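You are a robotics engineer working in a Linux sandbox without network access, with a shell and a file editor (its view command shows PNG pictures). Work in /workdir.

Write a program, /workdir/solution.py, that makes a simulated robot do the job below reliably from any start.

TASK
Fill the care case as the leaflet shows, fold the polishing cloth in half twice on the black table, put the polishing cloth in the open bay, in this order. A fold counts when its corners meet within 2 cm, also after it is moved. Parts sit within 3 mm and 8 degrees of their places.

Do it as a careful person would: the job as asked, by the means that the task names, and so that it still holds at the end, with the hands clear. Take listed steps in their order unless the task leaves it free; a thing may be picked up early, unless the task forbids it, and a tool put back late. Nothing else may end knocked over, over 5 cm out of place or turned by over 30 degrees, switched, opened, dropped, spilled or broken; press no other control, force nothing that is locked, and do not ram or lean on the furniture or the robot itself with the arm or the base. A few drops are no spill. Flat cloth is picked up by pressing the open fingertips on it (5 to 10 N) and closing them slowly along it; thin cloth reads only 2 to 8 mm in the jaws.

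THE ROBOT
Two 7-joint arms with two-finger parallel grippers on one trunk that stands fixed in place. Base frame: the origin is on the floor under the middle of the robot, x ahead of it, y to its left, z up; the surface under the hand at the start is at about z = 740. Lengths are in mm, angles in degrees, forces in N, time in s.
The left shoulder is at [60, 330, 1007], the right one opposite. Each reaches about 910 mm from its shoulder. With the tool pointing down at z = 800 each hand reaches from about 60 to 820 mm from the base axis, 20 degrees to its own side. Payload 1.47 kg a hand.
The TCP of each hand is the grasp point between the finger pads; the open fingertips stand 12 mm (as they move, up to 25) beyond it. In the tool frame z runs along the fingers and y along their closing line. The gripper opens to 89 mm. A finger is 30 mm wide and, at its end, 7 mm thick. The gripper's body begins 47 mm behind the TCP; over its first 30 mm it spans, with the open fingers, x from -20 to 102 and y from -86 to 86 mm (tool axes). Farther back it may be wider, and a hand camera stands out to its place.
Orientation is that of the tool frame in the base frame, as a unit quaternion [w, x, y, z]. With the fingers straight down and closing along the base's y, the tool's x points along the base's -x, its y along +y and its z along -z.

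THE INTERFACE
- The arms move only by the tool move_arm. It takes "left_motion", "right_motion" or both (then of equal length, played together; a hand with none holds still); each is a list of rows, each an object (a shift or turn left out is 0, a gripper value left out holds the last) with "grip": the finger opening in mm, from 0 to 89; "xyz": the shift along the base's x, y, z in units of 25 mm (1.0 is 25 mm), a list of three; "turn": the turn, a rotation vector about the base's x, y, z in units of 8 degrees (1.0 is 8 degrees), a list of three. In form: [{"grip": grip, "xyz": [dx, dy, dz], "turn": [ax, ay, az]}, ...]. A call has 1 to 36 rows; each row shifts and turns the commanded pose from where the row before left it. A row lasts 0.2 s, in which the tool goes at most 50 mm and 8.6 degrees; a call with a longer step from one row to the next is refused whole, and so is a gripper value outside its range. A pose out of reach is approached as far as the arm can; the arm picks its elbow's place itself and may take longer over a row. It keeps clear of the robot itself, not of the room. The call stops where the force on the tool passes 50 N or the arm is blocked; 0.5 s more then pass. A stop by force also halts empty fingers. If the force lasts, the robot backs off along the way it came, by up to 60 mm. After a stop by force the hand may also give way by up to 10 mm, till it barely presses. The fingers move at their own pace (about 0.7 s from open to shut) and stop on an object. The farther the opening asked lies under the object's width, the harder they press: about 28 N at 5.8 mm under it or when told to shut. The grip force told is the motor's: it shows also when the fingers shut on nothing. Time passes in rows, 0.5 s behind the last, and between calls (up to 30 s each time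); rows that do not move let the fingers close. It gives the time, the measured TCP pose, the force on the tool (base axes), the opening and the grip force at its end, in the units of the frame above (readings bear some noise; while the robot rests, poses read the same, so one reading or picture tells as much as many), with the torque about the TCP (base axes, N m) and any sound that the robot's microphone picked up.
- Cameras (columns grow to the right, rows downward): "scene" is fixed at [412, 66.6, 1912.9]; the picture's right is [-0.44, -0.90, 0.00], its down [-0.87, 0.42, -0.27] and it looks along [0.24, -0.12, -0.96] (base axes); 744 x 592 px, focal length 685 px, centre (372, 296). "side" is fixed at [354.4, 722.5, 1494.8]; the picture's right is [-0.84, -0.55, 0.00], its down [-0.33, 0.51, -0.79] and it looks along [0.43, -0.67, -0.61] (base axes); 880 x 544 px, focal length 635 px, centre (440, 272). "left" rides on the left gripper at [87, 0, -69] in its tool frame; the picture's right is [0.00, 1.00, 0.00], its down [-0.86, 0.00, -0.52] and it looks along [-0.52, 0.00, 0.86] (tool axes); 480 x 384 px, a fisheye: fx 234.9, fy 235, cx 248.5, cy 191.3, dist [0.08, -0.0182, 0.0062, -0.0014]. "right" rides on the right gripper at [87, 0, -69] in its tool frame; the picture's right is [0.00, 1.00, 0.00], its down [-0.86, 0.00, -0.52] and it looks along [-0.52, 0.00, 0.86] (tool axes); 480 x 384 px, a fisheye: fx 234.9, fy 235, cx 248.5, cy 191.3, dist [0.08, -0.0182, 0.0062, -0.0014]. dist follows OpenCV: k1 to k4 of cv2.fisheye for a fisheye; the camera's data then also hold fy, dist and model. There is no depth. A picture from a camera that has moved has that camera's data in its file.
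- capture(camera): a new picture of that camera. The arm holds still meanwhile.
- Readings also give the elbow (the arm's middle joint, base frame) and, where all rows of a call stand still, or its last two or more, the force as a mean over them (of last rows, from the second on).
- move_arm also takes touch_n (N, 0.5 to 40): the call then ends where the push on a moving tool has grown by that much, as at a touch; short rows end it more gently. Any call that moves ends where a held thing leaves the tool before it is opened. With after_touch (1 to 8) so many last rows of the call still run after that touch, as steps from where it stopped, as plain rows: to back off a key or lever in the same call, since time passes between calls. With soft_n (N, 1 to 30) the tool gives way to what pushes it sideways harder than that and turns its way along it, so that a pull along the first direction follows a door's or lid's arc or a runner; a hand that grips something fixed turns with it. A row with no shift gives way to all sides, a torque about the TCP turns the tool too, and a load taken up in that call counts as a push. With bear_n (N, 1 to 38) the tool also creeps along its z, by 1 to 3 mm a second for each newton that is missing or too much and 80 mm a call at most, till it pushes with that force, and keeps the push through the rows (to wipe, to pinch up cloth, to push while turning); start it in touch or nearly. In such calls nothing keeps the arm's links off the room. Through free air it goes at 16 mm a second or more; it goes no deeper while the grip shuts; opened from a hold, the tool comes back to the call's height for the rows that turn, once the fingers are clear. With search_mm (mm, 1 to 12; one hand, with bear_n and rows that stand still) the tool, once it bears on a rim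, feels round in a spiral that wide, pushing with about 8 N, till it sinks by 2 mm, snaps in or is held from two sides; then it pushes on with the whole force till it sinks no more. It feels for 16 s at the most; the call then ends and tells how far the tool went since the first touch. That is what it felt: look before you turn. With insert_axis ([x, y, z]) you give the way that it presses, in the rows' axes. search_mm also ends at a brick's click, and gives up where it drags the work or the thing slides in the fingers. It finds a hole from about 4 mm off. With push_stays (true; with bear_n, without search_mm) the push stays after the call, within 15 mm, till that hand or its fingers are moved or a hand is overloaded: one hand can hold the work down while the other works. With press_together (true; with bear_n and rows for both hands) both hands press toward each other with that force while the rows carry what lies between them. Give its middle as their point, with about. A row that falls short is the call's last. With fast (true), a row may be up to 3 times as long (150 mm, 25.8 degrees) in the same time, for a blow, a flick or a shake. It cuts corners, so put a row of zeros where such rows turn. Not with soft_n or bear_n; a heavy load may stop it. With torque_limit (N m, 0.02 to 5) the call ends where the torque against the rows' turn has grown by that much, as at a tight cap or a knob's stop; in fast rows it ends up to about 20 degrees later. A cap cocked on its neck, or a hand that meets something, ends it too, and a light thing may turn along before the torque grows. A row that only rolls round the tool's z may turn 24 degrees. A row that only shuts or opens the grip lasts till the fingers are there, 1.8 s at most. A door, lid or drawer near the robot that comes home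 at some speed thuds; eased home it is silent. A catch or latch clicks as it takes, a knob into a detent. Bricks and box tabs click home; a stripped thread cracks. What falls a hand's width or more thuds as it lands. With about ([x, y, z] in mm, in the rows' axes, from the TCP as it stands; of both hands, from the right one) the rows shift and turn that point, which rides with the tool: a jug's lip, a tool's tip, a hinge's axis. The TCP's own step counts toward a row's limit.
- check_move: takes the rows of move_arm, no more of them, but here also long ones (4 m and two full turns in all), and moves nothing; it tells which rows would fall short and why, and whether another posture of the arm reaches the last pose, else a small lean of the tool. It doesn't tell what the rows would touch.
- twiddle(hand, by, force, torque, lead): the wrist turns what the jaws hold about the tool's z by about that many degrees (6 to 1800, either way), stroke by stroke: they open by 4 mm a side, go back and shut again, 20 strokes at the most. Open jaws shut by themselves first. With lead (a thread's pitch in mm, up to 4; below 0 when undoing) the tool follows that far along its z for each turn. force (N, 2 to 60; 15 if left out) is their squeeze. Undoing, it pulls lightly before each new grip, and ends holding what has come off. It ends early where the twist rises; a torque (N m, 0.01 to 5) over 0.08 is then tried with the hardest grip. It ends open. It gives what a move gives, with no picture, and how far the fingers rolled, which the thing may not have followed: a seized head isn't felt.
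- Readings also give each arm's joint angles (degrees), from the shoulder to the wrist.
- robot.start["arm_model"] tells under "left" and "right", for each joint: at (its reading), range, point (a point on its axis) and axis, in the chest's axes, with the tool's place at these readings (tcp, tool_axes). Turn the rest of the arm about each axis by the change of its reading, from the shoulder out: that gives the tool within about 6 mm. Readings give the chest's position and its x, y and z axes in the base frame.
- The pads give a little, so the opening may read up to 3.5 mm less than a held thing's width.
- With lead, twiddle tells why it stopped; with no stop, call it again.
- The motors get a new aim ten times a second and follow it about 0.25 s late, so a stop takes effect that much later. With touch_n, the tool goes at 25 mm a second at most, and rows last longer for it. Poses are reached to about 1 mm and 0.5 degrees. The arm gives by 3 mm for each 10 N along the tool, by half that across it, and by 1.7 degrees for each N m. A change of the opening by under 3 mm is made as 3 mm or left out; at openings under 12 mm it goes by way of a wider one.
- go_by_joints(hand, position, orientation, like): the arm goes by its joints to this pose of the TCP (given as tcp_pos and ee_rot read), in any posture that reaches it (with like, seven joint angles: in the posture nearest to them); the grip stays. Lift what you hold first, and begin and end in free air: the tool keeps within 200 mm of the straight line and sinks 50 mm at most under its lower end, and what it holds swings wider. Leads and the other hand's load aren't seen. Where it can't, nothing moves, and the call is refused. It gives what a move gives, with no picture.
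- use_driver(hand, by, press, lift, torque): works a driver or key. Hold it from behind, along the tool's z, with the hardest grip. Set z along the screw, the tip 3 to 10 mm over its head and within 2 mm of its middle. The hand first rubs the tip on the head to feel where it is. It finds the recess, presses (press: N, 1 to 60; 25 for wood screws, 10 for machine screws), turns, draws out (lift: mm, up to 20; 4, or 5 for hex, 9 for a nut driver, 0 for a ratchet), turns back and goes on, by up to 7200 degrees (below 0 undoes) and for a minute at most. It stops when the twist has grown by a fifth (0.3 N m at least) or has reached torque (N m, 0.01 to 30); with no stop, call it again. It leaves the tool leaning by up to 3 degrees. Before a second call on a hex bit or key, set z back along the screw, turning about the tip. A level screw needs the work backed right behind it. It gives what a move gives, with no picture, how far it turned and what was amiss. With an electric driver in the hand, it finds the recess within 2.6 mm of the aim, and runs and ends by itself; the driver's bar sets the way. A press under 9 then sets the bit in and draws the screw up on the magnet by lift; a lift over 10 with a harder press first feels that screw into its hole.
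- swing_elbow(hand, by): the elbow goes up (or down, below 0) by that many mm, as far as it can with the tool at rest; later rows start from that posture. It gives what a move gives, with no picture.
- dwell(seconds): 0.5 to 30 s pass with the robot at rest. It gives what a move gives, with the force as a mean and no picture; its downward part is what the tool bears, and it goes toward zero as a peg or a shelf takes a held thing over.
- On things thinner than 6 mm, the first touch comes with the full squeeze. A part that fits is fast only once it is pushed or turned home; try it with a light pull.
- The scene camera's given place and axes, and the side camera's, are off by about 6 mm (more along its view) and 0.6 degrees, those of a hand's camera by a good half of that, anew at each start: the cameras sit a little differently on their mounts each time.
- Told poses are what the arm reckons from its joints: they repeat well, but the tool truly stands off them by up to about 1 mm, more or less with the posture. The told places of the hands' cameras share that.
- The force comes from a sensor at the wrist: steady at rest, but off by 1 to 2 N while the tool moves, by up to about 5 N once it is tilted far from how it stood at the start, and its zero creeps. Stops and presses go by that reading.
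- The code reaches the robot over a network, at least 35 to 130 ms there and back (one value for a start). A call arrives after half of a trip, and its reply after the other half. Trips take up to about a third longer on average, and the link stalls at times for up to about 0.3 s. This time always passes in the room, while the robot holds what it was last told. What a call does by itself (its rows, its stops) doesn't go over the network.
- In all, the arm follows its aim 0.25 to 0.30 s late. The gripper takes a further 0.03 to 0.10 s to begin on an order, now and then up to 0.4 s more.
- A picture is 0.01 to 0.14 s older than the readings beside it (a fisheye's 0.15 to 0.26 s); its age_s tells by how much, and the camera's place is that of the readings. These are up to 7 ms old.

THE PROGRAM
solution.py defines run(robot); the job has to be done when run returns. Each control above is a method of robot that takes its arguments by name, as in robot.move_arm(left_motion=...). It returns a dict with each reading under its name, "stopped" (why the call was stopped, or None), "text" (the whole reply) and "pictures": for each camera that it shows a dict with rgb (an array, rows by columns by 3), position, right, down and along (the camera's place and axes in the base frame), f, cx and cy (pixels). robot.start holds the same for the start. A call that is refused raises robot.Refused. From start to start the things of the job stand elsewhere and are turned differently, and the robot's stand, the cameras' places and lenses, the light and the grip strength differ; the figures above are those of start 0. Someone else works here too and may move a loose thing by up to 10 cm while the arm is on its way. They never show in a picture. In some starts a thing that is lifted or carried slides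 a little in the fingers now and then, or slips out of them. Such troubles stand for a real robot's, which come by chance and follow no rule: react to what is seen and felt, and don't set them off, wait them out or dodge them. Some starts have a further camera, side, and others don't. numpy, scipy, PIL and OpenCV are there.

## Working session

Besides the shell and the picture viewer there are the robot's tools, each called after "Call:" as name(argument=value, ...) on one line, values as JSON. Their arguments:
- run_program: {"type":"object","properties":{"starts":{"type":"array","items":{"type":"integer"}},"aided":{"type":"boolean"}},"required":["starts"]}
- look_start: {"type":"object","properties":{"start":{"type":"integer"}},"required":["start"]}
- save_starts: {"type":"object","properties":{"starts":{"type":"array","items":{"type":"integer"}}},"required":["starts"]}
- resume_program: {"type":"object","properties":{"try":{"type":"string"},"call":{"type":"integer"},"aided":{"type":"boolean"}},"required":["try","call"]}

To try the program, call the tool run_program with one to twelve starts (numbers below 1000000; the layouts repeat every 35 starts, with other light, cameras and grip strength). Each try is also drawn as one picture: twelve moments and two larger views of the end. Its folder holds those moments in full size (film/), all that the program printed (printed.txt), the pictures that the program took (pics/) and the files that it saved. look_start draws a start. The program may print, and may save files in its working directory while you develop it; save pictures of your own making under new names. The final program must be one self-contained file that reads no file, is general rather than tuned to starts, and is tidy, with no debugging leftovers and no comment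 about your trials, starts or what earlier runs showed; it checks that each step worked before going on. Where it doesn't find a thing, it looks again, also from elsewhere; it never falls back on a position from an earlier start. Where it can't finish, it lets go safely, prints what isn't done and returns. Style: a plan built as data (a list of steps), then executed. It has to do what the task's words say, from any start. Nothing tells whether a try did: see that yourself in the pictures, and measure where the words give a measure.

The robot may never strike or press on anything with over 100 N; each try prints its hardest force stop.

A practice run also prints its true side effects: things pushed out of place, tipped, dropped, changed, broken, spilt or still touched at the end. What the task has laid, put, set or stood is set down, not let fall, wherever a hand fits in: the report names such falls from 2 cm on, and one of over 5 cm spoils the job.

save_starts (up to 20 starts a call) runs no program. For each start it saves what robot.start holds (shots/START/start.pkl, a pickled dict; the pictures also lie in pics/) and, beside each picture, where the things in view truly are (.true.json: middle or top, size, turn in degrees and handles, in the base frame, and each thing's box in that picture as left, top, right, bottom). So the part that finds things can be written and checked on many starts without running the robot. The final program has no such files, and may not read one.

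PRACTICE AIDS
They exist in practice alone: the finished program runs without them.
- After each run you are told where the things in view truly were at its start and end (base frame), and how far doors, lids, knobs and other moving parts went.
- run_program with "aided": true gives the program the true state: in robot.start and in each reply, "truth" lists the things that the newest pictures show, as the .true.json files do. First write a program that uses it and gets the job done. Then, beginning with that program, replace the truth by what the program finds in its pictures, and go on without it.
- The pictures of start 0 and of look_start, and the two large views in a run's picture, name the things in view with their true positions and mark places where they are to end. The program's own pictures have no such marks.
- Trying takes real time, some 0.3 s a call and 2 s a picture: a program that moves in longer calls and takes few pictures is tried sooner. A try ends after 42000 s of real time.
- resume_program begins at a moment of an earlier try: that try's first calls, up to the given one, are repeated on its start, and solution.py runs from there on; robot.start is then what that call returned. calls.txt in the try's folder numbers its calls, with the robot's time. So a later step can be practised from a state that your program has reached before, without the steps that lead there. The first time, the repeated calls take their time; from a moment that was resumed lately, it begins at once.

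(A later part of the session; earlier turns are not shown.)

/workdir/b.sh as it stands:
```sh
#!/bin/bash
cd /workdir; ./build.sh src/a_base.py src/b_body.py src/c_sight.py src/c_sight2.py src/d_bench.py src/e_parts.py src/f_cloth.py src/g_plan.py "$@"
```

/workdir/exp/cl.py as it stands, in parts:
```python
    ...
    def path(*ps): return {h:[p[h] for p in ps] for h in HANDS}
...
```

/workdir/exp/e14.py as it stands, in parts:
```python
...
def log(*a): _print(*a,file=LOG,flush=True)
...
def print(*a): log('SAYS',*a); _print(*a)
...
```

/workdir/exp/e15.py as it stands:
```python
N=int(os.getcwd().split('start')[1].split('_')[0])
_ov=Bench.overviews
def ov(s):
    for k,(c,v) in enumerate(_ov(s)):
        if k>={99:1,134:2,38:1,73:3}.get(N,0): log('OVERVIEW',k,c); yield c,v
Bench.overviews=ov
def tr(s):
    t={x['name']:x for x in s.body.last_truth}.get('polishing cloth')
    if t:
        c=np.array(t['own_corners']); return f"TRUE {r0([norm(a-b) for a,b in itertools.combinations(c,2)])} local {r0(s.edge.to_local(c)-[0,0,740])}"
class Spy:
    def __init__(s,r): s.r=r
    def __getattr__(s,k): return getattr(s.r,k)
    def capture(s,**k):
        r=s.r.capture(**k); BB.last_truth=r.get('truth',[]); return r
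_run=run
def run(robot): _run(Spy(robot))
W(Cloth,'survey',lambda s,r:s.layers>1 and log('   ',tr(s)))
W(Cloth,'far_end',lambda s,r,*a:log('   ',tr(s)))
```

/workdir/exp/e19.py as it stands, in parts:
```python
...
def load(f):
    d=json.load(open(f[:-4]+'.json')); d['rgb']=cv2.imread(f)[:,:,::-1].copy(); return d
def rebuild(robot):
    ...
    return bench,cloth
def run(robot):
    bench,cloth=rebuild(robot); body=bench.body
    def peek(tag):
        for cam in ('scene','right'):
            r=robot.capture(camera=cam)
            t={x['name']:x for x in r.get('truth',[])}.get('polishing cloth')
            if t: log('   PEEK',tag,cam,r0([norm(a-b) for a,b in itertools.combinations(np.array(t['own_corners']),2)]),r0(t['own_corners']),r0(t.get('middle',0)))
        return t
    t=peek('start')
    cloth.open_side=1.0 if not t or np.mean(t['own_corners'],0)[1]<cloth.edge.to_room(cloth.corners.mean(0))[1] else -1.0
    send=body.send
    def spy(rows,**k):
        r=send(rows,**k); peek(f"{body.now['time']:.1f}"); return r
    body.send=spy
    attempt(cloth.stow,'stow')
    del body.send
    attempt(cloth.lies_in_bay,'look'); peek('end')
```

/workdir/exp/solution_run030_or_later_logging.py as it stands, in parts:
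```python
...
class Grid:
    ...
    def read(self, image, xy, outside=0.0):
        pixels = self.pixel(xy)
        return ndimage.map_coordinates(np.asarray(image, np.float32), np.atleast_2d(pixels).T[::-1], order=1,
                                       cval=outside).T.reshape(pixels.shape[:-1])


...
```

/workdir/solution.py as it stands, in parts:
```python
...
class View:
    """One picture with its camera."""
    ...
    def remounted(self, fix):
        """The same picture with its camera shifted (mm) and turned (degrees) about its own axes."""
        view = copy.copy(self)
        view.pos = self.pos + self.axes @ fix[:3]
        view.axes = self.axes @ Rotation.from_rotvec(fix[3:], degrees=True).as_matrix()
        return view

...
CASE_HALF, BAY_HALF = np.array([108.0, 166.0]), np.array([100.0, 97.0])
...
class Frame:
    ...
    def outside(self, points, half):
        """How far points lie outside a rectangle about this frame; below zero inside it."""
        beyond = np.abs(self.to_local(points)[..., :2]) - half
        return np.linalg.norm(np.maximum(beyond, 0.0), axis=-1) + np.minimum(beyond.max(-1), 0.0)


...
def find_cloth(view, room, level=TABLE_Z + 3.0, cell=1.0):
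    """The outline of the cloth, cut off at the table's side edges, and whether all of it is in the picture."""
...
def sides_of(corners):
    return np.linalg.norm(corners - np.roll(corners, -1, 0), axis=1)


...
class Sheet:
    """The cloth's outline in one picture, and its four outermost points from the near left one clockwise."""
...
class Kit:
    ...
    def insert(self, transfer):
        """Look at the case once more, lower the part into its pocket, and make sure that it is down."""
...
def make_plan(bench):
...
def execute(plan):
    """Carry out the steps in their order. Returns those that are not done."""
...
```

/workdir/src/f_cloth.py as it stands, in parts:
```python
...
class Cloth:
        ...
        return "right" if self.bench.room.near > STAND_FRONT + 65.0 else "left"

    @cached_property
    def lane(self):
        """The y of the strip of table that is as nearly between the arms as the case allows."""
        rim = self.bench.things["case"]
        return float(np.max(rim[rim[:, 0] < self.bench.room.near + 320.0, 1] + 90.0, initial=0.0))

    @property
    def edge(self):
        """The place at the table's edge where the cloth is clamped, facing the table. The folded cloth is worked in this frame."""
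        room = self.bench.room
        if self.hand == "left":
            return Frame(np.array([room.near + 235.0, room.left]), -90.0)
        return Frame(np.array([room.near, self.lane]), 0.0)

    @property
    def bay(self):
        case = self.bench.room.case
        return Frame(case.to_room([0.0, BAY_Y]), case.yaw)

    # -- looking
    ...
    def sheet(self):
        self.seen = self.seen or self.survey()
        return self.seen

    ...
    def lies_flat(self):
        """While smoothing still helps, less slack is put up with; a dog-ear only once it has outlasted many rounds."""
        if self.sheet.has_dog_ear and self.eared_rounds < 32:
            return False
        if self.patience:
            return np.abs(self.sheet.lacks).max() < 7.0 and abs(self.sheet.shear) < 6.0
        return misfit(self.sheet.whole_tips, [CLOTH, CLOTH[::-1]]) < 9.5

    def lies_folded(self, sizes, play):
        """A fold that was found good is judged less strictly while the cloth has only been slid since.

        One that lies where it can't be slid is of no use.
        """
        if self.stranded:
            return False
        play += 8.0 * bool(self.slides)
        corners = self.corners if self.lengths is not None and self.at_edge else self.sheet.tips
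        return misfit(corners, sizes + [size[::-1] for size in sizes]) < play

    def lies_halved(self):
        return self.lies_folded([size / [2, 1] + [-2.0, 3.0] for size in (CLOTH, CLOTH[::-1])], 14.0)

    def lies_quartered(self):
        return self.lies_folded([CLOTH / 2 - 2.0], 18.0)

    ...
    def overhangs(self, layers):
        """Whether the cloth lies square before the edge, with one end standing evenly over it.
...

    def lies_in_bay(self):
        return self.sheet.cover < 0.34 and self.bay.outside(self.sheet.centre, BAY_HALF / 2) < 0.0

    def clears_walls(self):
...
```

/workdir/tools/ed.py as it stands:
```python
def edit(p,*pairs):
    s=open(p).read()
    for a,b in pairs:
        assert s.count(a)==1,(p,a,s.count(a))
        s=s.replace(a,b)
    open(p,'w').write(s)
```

```bash
cd /workdir; ls -ld --time-style=full-iso runs/040*; cut -c1-230 runs/040_start265/log.txt; ls runs/040_start265/pics/*.png | xargs -n1 basename | tr '\n' ' '
```

```text
drwxr-xr-x 5 agent agent 4096 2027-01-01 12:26:22.197140741 +0000 runs/040_start265
CASE [651.1, -336.9] -174.0 near 289.4 left 574.8
398 False [[110.3, 79.9], [253.9, 82.6], [258.4, -77.7], [113.3, -76.4]] 290.2942728979285 [[110.3, 79.9], [253.9, 82.6], [258.4, -77.7], [113.3, -76.4]]
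405 False [[35.7, 79.5], [180.8, 85.2], [189.3, -71.6], [45.0, -78.6]] 289.3411822302039 [[35.7, 79.5], [180.8, 85.2], [189.3, -71.6], [45.0, -78.6]]
414 True [[-22.6, 81.6], [122.5, 79.0], [123.9, -77.4], [-23.2, -76.4]] 291.9285092336829 [[-18.2, 81.5], [122.5, 79.0], [123.9, -77.4], [-23.2, -76.4]]
   PEEK start scene [89, 85, 30, 22, 60, 59] [[336, -27, 741], [301, 55, 743], [323, 57, 747], [320, -2, 741]] 0
   PEEK start right [89, 85, 30, 22, 60, 59] [[336, -27, 741], [301, 55, 743], [323, 57, 747], [320, -2, 741]] 0
LANDINGS [(-90.0, 0, -84, [20, 2]), (90.0, 0, 96, [20, 2])]
  [756.2 r963] spy l [330.1,570.1,980.2] y30 l0 F[-0.5,0.0,-0.4] g26.0 J[-77,-25,31,136,14,67,-24] 
   PEEK 756.2 scene [89, 85, 30, 22, 60, 59] [[336, -27, 741], [301, 55, 743], [323, 57, 747], [320, -2, 741]] 0
   PEEK 756.2 right [89, 85, 30, 22, 60, 59] [[336, -27, 741], [301, 55, 743], [323, 57, 747], [320, -2, 741]] 0
LEAN (32, 0) ['right']
LEAN (32, 0) ['right']
  [760.0 r967] spy r [316.3,46.9,889.2] y-90 l12 F[-0.1,-1.0,0.2] g88.8 J[-25,-7,84,134,-5,41,153] 
   PEEK 760.0 scene [89, 85, 30, 22, 60, 59] [[336, -27, 741], [301, 55, 743], [323, 57, 747], [320, -2, 741]] 0
   PEEK 760.0 right [89, 85, 30, 22, 60, 59] [[336, -27, 741], [301, 55, 743], [323, 57, 747], [320, -2, 741]] 0
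  [761.9 r969] spy r [290.8,46.2,782.7] y-90 l32 F[-0.1,-0.8,0.7] g88.8 J[-38,-39,113,145,17,13,156] 
   PEEK 761.9 scene [89, 85, 30, 22, 60, 59] [[336, -27, 741], [301, 55, 743], [323, 57, 747], [320, -2, 741]] 0
   PEEK 761.9 right [89, 85, 30, 22, 60, 59] [[336, -27, 741], [301, 55, 743], [323, 57, 747], [320, -2, 741]] 0
  [764.5 r973] spy r [299.1,46.6,777.0] y-90 l32 F[-0.2,-1.0,0.7] g57.2 J[-40,-40,115,144,21,12,152] 
   PEEK 764.5 scene [90, 85, 31, 26, 60, 57] [[336, -27, 741], [296, 53, 750], [320, 56, 741], [320, -1, 741]] 0
   PEEK 764.5 right [90, 85, 31, 26, 60, 57] [[336, -27, 741], [296, 53, 750], [320, 56, 741], [320, -1, 741]] 0
  [767.1 r983] spy r [274.6,46.5,768.6] y-90 l32 F[0.3,-0.5,2.2] g3.6 J[-36,-42,115,146,23,12,155] 
   PEEK 767.1 scene [84, 70, 28, 30, 56, 47] [[318, -25, 741], [288, 53, 745], [317, 45, 741], [305, 0, 741]] 0
   PEEK 767.1 right [84, 70, 28, 30, 56, 47] [[318, -25, 741], [288, 53, 745], [317, 45, 741], [305, 0, 741]] 0
CLAMP (0, 32) {'right': ([47, -90], 3.6)}
  [770.1 r997] spy r [372.8,47.1,905.8] y-90 l12 F[-0.8,-0.6,-0.6] g3.6 J[-48,-19,98,126,13,44,133] 
   PEEK 770.1 scene [166, 133, 29, 35, 165, 130] [[319, -25, 746], [378, 54, 879], [357, 45, 852], [306, 0, 741]] 0
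   PEEK 770.1 right [166, 132, 29, 36, 165, 130] [[319, -25, 746], [378, 54, 879], [358, 45, 851], [306, 0, 741]] 0
  [772.1 r1007] spy r [372.9,46.7,1024.4] y-90 l12 F[0.0,-1.0,-0.2] g3.6 J[-28,-18,75,114,10,63,133] 
   PEEK 772.1 scene [175, 145, 31, 35, 179, 147] [[328, -47, 864], [378, 54, 998], [357, 46, 971], [322, -23, 846]] 0
   PEEK 772.1 right [175, 143, 23, 36, 182, 149] [[330, -47, 864], [378, 54, 998], [356, 46, 970], [325, -32, 847]] 0
  [777.1 r1028] spy r [787.8,-217.4,961.6] y-84 l20 F[-0.3,-1.2,0.1] g3.6 J[-16,48,43,64,-38,60,110] 
   PEEK 777.1 scene [183, 161, 37, 32, 186, 161] [[792, -347, 815], [796, -210, 936], [778, -218, 911], [789, -322, 788]] 0
   PEEK 777.1 right [183, 161, 37, 32, 186, 162] [[789, -347, 816], [795, -210, 937], [777, -218, 912], [789, -322, 789]] 0
  [781.9 r1050] spy r [588.6,-238.4,783.2] y-84 l20 F[0.0,-1.0,1.0] g3.6 J[-29,28,35,127,-56,16,137] 
   PEEK 781.9 scene [182, 140, 26, 48, 180, 143] [[735, -349, 751], [597, -231, 758], [617, -274, 749], [748, -329, 761]] 0
   PEEK 781.9 right [182, 140, 26, 48, 180, 143] [[735, -349, 751], [597, -231, 757], [617, -274, 749], [748, -329, 761]] 0
  [783.1 r1056] spy r [588.6,-238.2,783.0] y-84 l20 F[-0.3,-1.0,0.2] g25.6 J[-29,28,35,127,-56,16,137] 
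   PEEK 783.1 scene [186, 139, 26, 52, 185, 142] [[735, -349, 751], [593, -229, 755], [617, -275, 749], [748, -329, 761]] 0
   PEEK 783.1 right [186, 139, 26, 52, 185, 142] [[735, -349, 751], [593, -229, 755], [617, -275, 749], [748, -329, 761]] 0
  [784.6 r1061] spy r [564.3,-241.1,829.9] y-84 l20 F[-0.4,-1.1,0.1] g25.6 J[-40,18,47,134,-42,18,126] 
   PEEK 784.6 scene [190, 139, 26, 56, 189, 142] [[735, -349, 751], [591, -225, 752], [617, -275, 749], [748, -329, 761]] 0
   PEEK 784.6 right [190, 139, 26, 56, 189, 142] [[735, -349, 751], [591, -225, 752], [617, -275, 749], [748, -329, 761]] 0
  [786.3 r1063] spy r [564.9,-240.3,886.8] y-84 l20 F[-0.2,-1.1,0.2] g25.6 J[-56,9,65,134,-22,24,111] 
   PEEK 786.3 scene [190, 139, 26, 56, 189, 142] [[735, -349, 751], [591, -225, 752], [617, -275, 749], [748, -329, 761]] 0
   PEEK 786.3 right [190, 139, 26, 56, 189, 142] [[735, -349, 751], [591, -225, 752], [617, -275, 749], [748, -329, 761]] 0
DID stow t786 r1064
  [787.7 r1065] rise r [565.0,-240.2,901.1] y-84 l20 F[-0.5,-1.1,0.4] g25.6 J[-60,6,70,134,-15,25,106] 
  [791.2 r1067] look_from r [579.7,-282.8,964.5] y5 l15 F[0.0,-1.2,0.1] g88.8 J[-81,19,92,121,-28,47,20] 
  pic 1 right survey
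SEEN 4 [125, 165, 219, 159] whole [119, 173, 226, 166] D 32 0.33 pic 1 t791 r1068
   PEEK end scene [190, 139, 26, 56, 189, 142] [[735, -349, 751], [591, -225, 752], [617, -275, 749], [748, -329, 761]] 0
   PEEK end right [190, 139, 26, 56, 189, 142] [[735, -349, 751], [591, -225, 752], [617, -275, 749], [748, -329, 761]] 0
417_right.png 418_scene.png 419_right.png 421_scene.png 422_right.png 426_scene.png 427_right.png 429_scene.png 430_right.png 432_scene.png 433_right.png 435_scene.png 436_right.png 438_scene.png 439_right.png 441_scene.png 442_right.png 445_scene.png 446_right.png 448_scene.png 449_right.png 451_scene.png 452_right.png 454_scene.png 455_right.png 457_scene.png 458_right.png 461_right.png 462_scene.png 463_right.png 
```

```bash
cd /workdir; python - <<'E'
import cv2,glob,numpy as np
P='runs/040_start265/pics/'
ims=[]
for f in [P+'417_right.png','runs/039_start265/pics/416_right.png',P+'418_scene.png',P+'427_right.png',P+'430_right.png',P+'461_right.png']:
    im=cv2.imread(f)
    if 'scene' in f: im=im[150:390,330:630]
    im=cv2.resize(im,(480,384)); cv2.putText(im,f[5:8]+f.split('/')[-1],(5,20),0,0.6,(0,255,0),2); ims.append(im)
cv2.imwrite('view/m265.png',np.vstack([np.hstack(ims[i:i+3]) for i in (0,3)]))
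E
```

```text
(no output)
```

View /workdir/view/m265.png

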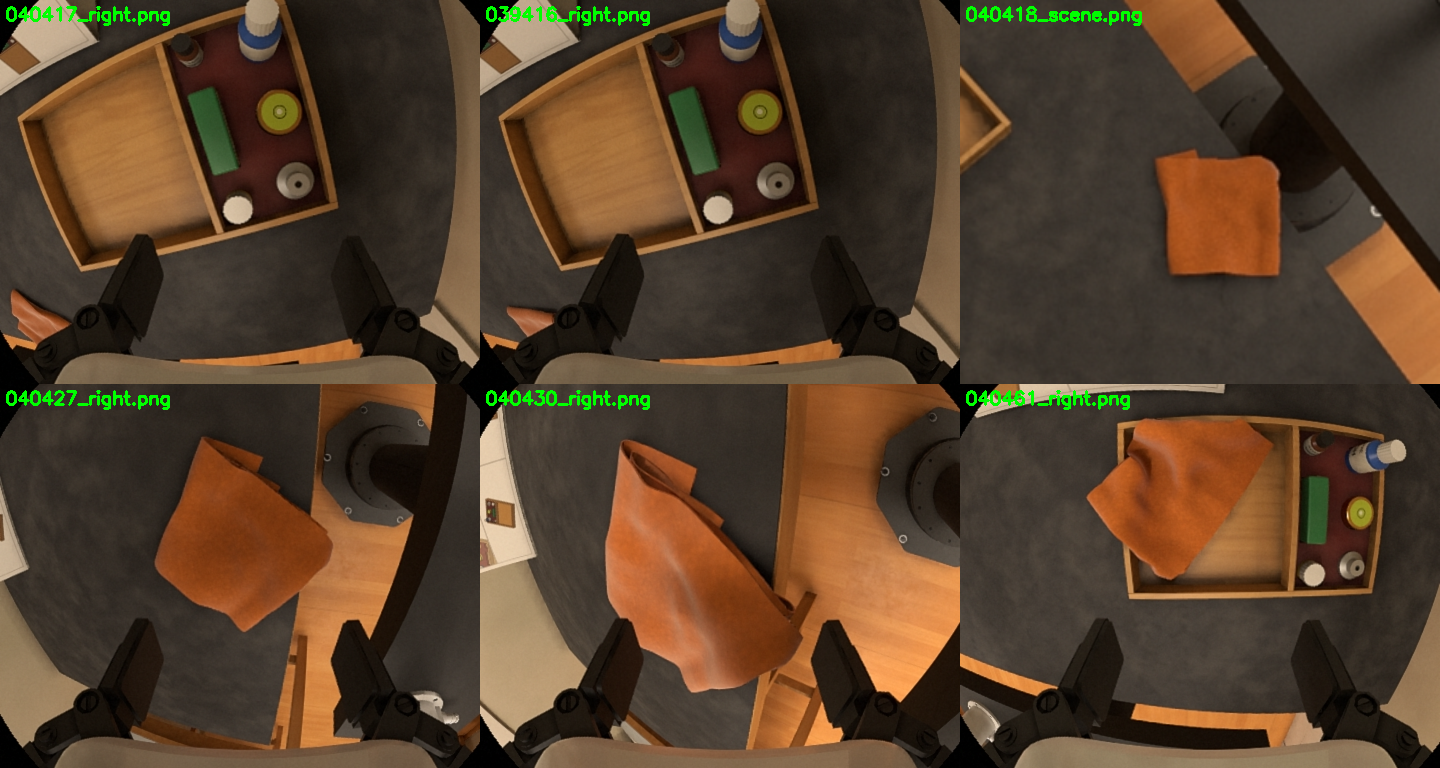

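```bash
cd /workdir; python - <<'E'
import sys; sys.path.insert(0,'tools')
from ed import edit
edit('src/f_cloth.py',
('''    def lies_in_bay(self):
        return self.sheet.cover < 0.34 and''','''    def lies_in_bay(self):
        """Whether the cloth is in the bay and has neither come open nor bunched up on its way."""
        return 0.205 < self.sheet.cover < 0.34 and'''))
s=open('exp/e19.py').read()
s=s[:s.index('def run(robot):')]+'''def run(robot):
    bench,cloth=rebuild(Spy(robot)); body=bench.body
    cloth.open_side=-1.0
    attempt(cloth.stow,'stow'); attempt(cloth.lies_in_bay,'look')
    global Cloth
    made=Cloth; Cloth=lambda bench:cloth
    plan=make_plan(bench)[8:]; Cloth=made
    log('PLAN',[p.name for p in plan])
    left=execute(plan)
    attempt(body.park,'park'); print('left',[p.name for p in left])
class Cap(BaseException): pass
_att2=attempt
def attempt(action,name,*rem):
    if time.time()-T1[0]>1000: raise Cap()
    return _att2(action,name,*rem)
_run3=run; T1=[time.time()]
def run(robot):
    T1[0]=time.time()
    try: _run3(robot)
    except Cap: print('CAP')
'''
open('exp/e20.py','w').write(s)
E
./b.sh exp/e14.py exp/e15.py exp/e20.py; cd /tmp/x_start265 && python - <<'E'
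import sys,pickle,glob; sys.path.insert(0,'/workdir')
import solution as S, numpy as np
class R: start=pickle.load(open(glob.glob('/workdir/shots/*/start.pkl')[0],'rb'))
b,c=S.rebuild(R())
v=S.View(S.load(S.SRC+'434_right.png')).remounted(b.body.mount['right'])
sh=S.Sheet(v,S.find_cloth(v,b.room,748+6.4)[0]); print('cover 265',sh.cover,S.sides_of(sh.tips))
E
cd /workdir; sed -n 253,345p src/f_cloth.py
```

```text
cover 265 0.17518527501549572 [143.89232085 114.75626345 153.55129436  84.59314393]

    # -- spreading it

    def open_out(self):
        """One round toward a flat cloth: smooth it if little is amiss, else hang it by two places and lay it anew.

        A dog-ear that neither strokes nor hanging take out lies underneath, so the cloth is then laid on its other face.
        """
        cover, eared = self.sheet.cover, bool(self.sheet.dog_ears) or (self.sheet.cover > 0.9 and self.sheet.has_dog_ear)
        self.lengths, self.slides, self.stranded, self.overhang = None, 0, False, OVERHANG
        self.eared_rounds += eared
        if self.eared_rounds >= 3 and self.strokes < 2 and self.draw(self.ear_strokes()):
            self.strokes, self.patience, self.least_slack = self.strokes + 1, PATIENCE, np.inf
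            return
        if self.patience and cover > 0.7:
            self.smooth()
            return
        self.patience, self.strokes, self.eared_hangs = 0, 0, self.eared_hangs + eared
        self.best_cover, self.idle_rounds = (cover, 0) if cover > self.best_cover + 0.02 else (self.best_cover, self.idle_rounds + 1)
        stuck = self.idle_rounds >= 3 and cover < 0.7
        grasp = None if stuck or self.bench.room.case.outside(self.sheet.centre, CASE_HALF) < 0.0 else self.choose_grasp()
        if grasp is None:
            self.best_cover = 0.0
            self.fetch()
            return
        if eared and self.eared_hangs % 3 == 0:
            grasp = replace(grasp, holds={h: replace(hold, way=-hold.way) for h, hold in grasp.holds.items()})
        poses = {h: hold.pose for h, hold in grasp.holds.items()}
        self.doubtful += [(pose.tip()[:2], 0.5) for pose in poses.values()]
        for hand, aside in grasp.aside.items():
            self.body.park([OTHER[hand]])
            self.pinch({hand: poses.pop(hand)}, CORNER_GAP, CORNER_FORCE)
            self.body.move({hand: aside})
        self.pinch(poses, CORNER_GAP, CORNER_FORCE)
        self.lay(grasp.holds, self.hang(grasp))

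    def fetch(self):
        """Pinch the cloth with one hand, wherever it lies, and lay it on the free patch."""
        room, sheet = self.bench.room, self.sheet
        in_case = room.case.outside(sheet.centre, CASE_HALF) < 0.0
        spots = at(np.linspace(sheet.centre, self.bay.xy, 4), FLOOR_Z + 1.0) if in_case else at(
            sheet.ring[::40] + [45.0 * unit(sheet.centre - xy) for xy in sheet.ring[::40]], CLOTH_Z)
        hand = "right" if in_case or sheet.centre[1] < 150.0 else "left"
        yaws = [(0, self.bay.yaw + turn) for turn in range(0, 360, 90)]
        pose = next((p for spot in spots if room.inside(spot) > 35.0
                     for p in self.bench.stances(hand, spot, yaws, CORNER_GAP)), None)
        if pose is None:
            raise Trouble("the cloth is out of reach")
        self.body.park([OTHER[hand]])
        self.pinch({hand: pose}, CORNER_GAP, CORNER_FORCE)
        way = heading(-SIDE[hand] * 90.0)
        stations = [(pose.tip(), 1080.0), (self.middle - 110.0 * way - [30.0, 0.0], 1080.0),
                    (self.middle + 70.0 * way - [30.0, 0.0], TABLE_Z + 25.0)]
        self.carry({hand: [(at(xy, z), pose.yaw) for xy, z in stations]}, 200.0)
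        self.set_down([hand], way)

    def corner_holds(self, hand, corner, way):
        """The ways to pinch a corner of a cloth that is to be laid this way, the best first.

        A ridge along the hem between the hands lets the cloth hang widest and is easily spread again.
        """
        hem, side = (heading(bearing(-corner.out) + SIDE[hand] * way * turn) for turn in (45.0, -45.0))
        turn = wrap(-SIDE[hand] * 90.0 - bearing(hem))
        out = self.body.outward(hand, self.middle + [0.0, SIDE[hand] * 130.0])
        for cost, closing, inset in ((0.0, side, CORNER_DEPTH * side + CORNER_MARGIN * hem),
                                     (0.5, hem, CORNER_DEPTH * hem + CORNER_MARGIN * side), (0.6, corner.out, -46.0 * corner.out)):
            yaws = sorted((wrap(bearing(closing) + turn + quarter) for quarter in (90.0, -90.0)), key=lambda yaw: -SIDE[hand] * yaw)
            for yaw in yaws:
                pose = next(self.bench.stances(hand, at(corner.xy + inset, CLOTH_Z), [(0, yaw - turn)], CORNER_GAP, 21), None)
                if pose and abs(pose.yaw + turn - out) < ROLL_RANGE:
                    yield Hold(pose, pose.yaw + turn, way, cost)

    def worth(self, corner):
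        """A corner that was just held may be bunched, and one that felt thick is none of the cloth's own."""
        return (corner.score + 0.1) * min((trust for xy, trust in self.doubtful if norm(corner.xy - xy) < 65.0), default=1.0)

    def kinship(self, first, second, way):
        """How likely two corners share a hem that runs clockwise (way 1) or counterclockwise from the first."""
        distance, girth = norm(first.xy - second.xy), len(self.sheet.ring)
        around = way * (first.along - second.along) % girth
        if distance < 100.0 or around > 0.55 * girth:
            return 0.0
        if distance > CLOTH.max() + 12.0 or around > CLOTH.max() + 30.0:
            return 0.15
        if np.take(self.sheet.bends, first.along - way * np.arange(around), mode="wrap").min() < -28.0:
            return 0.35
        if around < distance + 15.0:
            return np.interp(distance, CLOTH.min() - [35.0, 15.0], [0.5, 1.5])
        return 1.0

    def pairs(self):
        """Places for the left and the right hand, each pair with the way to lay the cloth and with its promise."""
        corners = sorted(self.sheet.corners(), key=self.worth, reverse=True)[:6]
```

```bash
cd /workdir; sed -i 's/return 0.205 < self.sheet.cover/return 0.2 < self.sheet.cover/' src/f_cloth.py; ./b.sh exp/e14.py exp/e15.py exp/e20.py; grep -n "0.2 < self.sheet.cover" solution.py
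```

```text
2106:        return 0.2 < self.sheet.cover < 0.34 and self.bay.outside(self.sheet.centre, BAY_HALF / 2) < 0.0
```

Call:
resume_program(try="039_start265", call=368, aided=true)

```text
start 265: the program ran to its end; ended at 1250 s after 217 calls; force stops 0; side effects: none; picture: runs/041_start265/film.png
truly, at the start (base frame, mm): care case middle [650.0, -338.0, 760.0], turned -173.0 degrees; groove wash bottle middle [592.0, -18.0, 789.0], turned 163.0 degrees; stylus drops vial middle [431.0, 368.0, 770.0], turned -36.0 degrees; bubble level middle [527.0, 204.0, 756.0], turned 123.0 degrees; singles adapter middle [721.0, 350.0, 759.0], turned -40.0 degrees; tip putty pot middle [377.0, 149.0, 760.0], turned -67.0 degrees; groove brush middle [675.0, 214.0, 759.0], turned 168.0 degrees; polishing cloth middle [497.0, -10.0, 759.0], its own corners [[472.0, 114.0, 741.0], [488.0, 13.0, 741.0], [593.0, -124.0, 741.0], [415.0, -30.0, 741.0]], 26% lying open; black table top [650.0, -70.0, 740.0], turned -90.0 degrees; open bay top [643.0, -277.0, 748.0], turned -173.0 degrees; care kit leaflet middle [894.0, -70.0, 873.0], turned -90.0 degrees
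truly, at the end (base frame, mm): care case middle [650.0, -338.0, 760.0], turned -173.0 degrees; groove wash bottle middle [734.0, -459.0, 797.0], turned 124.0 degrees; stylus drops vial middle [737.0, -394.0, 778.0], turned -101.0 degrees; bubble level middle [666.0, -467.0, 764.0], turned 10.0 degrees; singles adapter middle [596.0, -474.0, 767.0], turned -99.0 degrees; tip putty pot middle [581.0, -413.0, 768.0], turned -133.0 degrees; groove brush middle [658.0, -404.0, 767.0], turned -173.0 degrees; polishing cloth middle [650.0, -268.0, 753.0], its own corners [[563.0, -215.0, 751.0], [563.0, -216.0, 749.0], [569.0, -219.0, 768.0], [564.0, -219.0, 752.0]], 26% lying open; black table top [650.0, -70.0, 740.0], turned -90.0 degrees; open bay top [643.0, -277.0, 748.0], turned -173.0 degrees
left []
```

```bash
cd /workdir; grep -E "^(SAYS|DID|FETCH|CLAMP|SEEN 4|    TRUE|BUG)" runs/041_start265/log.txt | cut -c1-170 | tail -32; ./b.sh; cp solution.py exp/clean_042.py; diff exp/clean_036.py solution.py; python -c "import solution; print('ok')"
```

```text
CLAMP (0, 32) {'right': ([47, -90], 5.2)}
DID stow t784 r81
SEEN 4 [229, 53, 215, 145] whole [234, 46, 215, 136] D 23 0.32 pic 1 t789 r87
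    TRUE [188, 149, 31, 43, 188, 147] local [[438, -356, 9], [296, -233, 9], [336, -248, 9], [454, -334, 23]]
FETCH
DID fold the cloth t1098 r709
    TRUE [4, 319, 314, 316, 311, 9] local [[243, 233, 3], [242, 230, 1], [241, -86, 1], [242, -81, 8]]
    TRUE [3, 314, 309, 311, 306, 9] local [[336, -51, 2], [333, -50, 1], [22, -44, 1], [27, -45, 8]]
    TRUE [4, 312, 312, 309, 309, 18] local [[297, -73, 2], [294, -71, 1], [-15, -62, -11], [-15, -65, 7]]
CLAMP (0, 32) {'left': ([67, 90], 2.4), 'right': ([-53, -90], 2.8)}
    TRUE [2, 225, 226, 224, 226, 8] local [[272, -76, 2], [270, -75, 1], [121, -61, 168], [122, -53, 170]]
DID fold the cloth again t1163 r825
SEEN 4 [155, 143, 152, 145] whole [155, 143, 152, 145] D 0 0.25 pic 15 t1174 r831
    TRUE [3, 20, 7, 21, 7, 18] local [[269, -78, 3], [267, -77, 1], [260, -72, 20], [269, -71, 4]]
SEEN 4 [152, 146, 154, 144] whole [152, 146, 154, 144] D -1 0.25 pic 16 t1194 r872
    TRUE [3, 20, 5, 21, 6, 18] local [[31, 73, 3], [33, 73, 1], [41, 68, 20], [32, 68, 4]]
SEEN 4 [149, 145, 156, 143] whole [149, 145, 156, 143] D -5 0.25 pic 17 t1209 r892
    TRUE [3, 23, 6, 24, 7, 19] local [[-20, 71, -2], [-18, 70, -4], [-12, 66, 19], [-20, 66, 2]]
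CLAMP (0, 32) {'right': ([37, 90], 8.0)}
DID put the cloth in the bay t1242 r979
SEEN 4 [156, 154, 159, 149] whole [156, 154, 159, 149] D -11 0.27 pic 18 t1247 r983
    TRUE [2, 18, 4, 20, 4, 17] local [[271, -215, 11], [271, -216, 9], [277, -219, 28], [272, -219, 12]]
SAYS left []
2105c2105,2106
<         return self.sheet.cover < 0.34 and self.bay.outside(self.sheet.centre, BAY_HALF / 2) < 0.0
---
>         """Whether the cloth is in the bay and has neither come open nor bunched up on its way."""
>         return 0.2 < self.sheet.cover < 0.34 and self.bay.outside(self.sheet.centre, BAY_HALF / 2) < 0.0
2155c2156,2159
<         """Lay down what is held of the cloth on the free patch, and lift the hands off it."""
---
>         """Lay down what is held of the cloth on the free patch, and lift the hands off it.
> 
>         Jaws that read empty are opened too, since they may have caught a hem.
>         """
2167,2168c2171,2172
<             if tips:
<                 body.set_grip(list(tips), [45.0])
---
>             if shut := [h for h in HANDS if body.gap(h) < 22.0]:
>                 body.set_grip(shut, [45.0 if tips else 22.0])
ok
```

View /workdir/runs/041_start265/film.png

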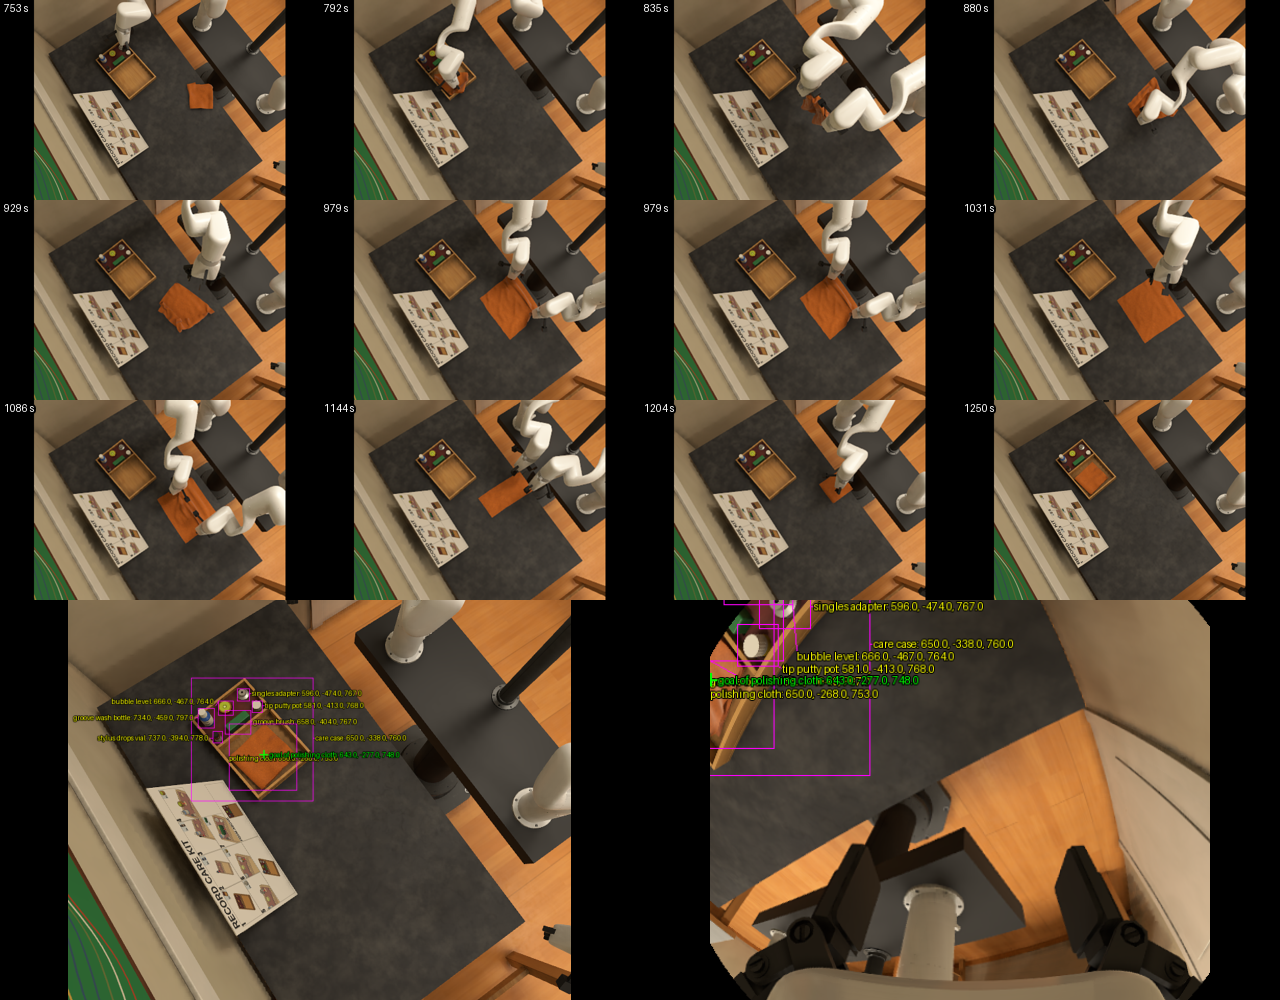

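```bash
cd /workdir; grep -n "def find_edge" -A26 solution.py; python - <<'E'
import sys; sys.path.insert(0,'tools')
from ed import edit
edit('src/f_cloth.py',
('''    @property
    def at_edge(self):''','''    @property
    def in_case(self):
        return self.bench.room.case.outside(self.sheet.centre, CASE_HALF) < 0.0

    @property
    def at_edge(self):'''),
('''        if self.stranded:
''','''        if self.stranded or self.in_case:
'''),
('''if stuck or self.bench.room.case.outside(self.sheet.centre, CASE_HALF) < 0.0 else''','''if stuck or self.in_case else'''),
('''        room, sheet = self.bench.room, self.sheet
        in_case = room.case.outside(sheet.centre, CASE_HALF) < 0.0
''','''        room, sheet, in_case = self.bench.room, self.sheet, self.in_case
'''))
E
./b.sh exp/e14.py exp/e19.py; cd /tmp/x_start265 && python - <<'E'
import sys,pickle,glob; sys.path.insert(0,'/workdir')
import solution as S, numpy as np
class R: start=pickle.load(open(glob.glob('/workdir/shots/*/start.pkl')[0],'rb'))
b,c=S.rebuild(R())
print('before: quartered',c.lies_quartered(),'in_case',c.in_case)
v=S.View(S.load(S.SRC+'434_right.png')).remounted(b.body.mount['right'])
c.seen=S.Sheet(v,S.find_cloth(v,b.room,748+6.4)[0]); c.lengths=None; c.slides=0
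print('near',b.room.near,'in bay',c.lies_in_bay(),'oh4',c.overhangs(4),b.room.near,'q',c.lies_quartered(),'oh2',c.overhangs(2),b.room.near,'h',c.lies_halved(),'flat',c.lies_flat(),'in_case',c.in_case)
E
cd /workdir; ./b.sh; cp solution.py exp/clean_042.py; diff exp/clean_039.py solution.py; python -c "import solution; print('ok')"
```

```text
692:def find_edge(view, edge):
693-    """The shift from a frame that faces the table to where the table's edge shows against the bright floor; zero if it does not."""
694-    picture = tinted(view)
695-    for guess in (0.0, 16.0, -16.0):
696-        grid = Grid([guess, 0.0], np.array([16.0, 240.0]), 0.5)
697-        places = edge.to_room(at(grid.xy[:, ::8], TABLE_Z))
698-        colours = view.sample(places, picture)
699-        inner, outer = colours[:8, :, 0].mean(0), colours[-8:, :, 0].mean(0)
700-        plain = view.shows(places).all(0) & colour_masks(colours)["table"][:12].all(0) & (outer > 1.8 * inner)
701-        if plain.sum() >= 15:
702-            dark = np.clip((outer - colours[..., 0]) / np.maximum(outer - inner, 0.1), 0.0, 1.0)
703-            return (grid.corner[0] - grid.cell * (np.median(dark[:, plain].sum(0)) - 0.5)) * edge.axes[0]
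704-    return np.zeros(2)
705-
706-
707-def find_cloth(view, room, level=TABLE_Z + 3.0, cell=1.0):
708-    """The outline of the cloth, cut off at the table's side edges, and whether all of it is in the picture."""
709-    grid = room.grid(cell)
710-    colours = view.sample(at(grid.xy, level), tinted(view))
711-    redness = colours[..., 0] - colours[..., 2]
712-    masks = colour_masks(colours)
713-    ahead, over_floor = grid.xy[:, 0, 0] - room.near, room.inside(grid.xy) < 4.0
714-    on_table = masks["cloth"] | masks["sheen"] & room.free(grid.xy, 14.0)
715-    if on_table.any():
716-        shaded_wall = (room.case.outside(grid.xy, CASE_HALF) < 8.0) & (redness < 0.6 * np.percentile(redness[on_table], 70))
717-        on_table &= ~shaded_wall
718-    overhang = masks["surely cloth"] & (ahead[:, None] < 4.0) & on_table[(ahead > 6.0) & (ahead < 12.0)].all(0)
before: quartered True in_case False
near 291.9285092336829 in bay False oh4 False 291.9285092336829 q False oh2 False 291.9285092336829 h False flat False in_case True
2044a2045,2048
>     def in_case(self):
>         return self.bench.room.case.outside(self.sheet.centre, CASE_HALF) < 0.0
> 
>     @property
2072c2076
<         if self.stranded:
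---
>         if self.stranded or self.in_case:
2105c2109,2110
<         return self.sheet.cover < 0.34 and self.bay.outside(self.sheet.centre, BAY_HALF / 2) < 0.0
---
>         """Whether the cloth is in the bay and has neither come open nor bunched up on its way."""
>         return 0.2 < self.sheet.cover < 0.34 and self.bay.outside(self.sheet.centre, BAY_HALF / 2) < 0.0
2193c2198
<         grasp = None if stuck or self.bench.room.case.outside(self.sheet.centre, CASE_HALF) < 0.0 else self.choose_grasp()
---
>         grasp = None if stuck or self.in_case else self.choose_grasp()
2211,2212c2216
<         room, sheet = self.bench.room, self.sheet
<         in_case = room.case.outside(sheet.centre, CASE_HALF) < 0.0
---
>         room, sheet, in_case = self.bench.room, self.sheet, self.in_case
ok
```

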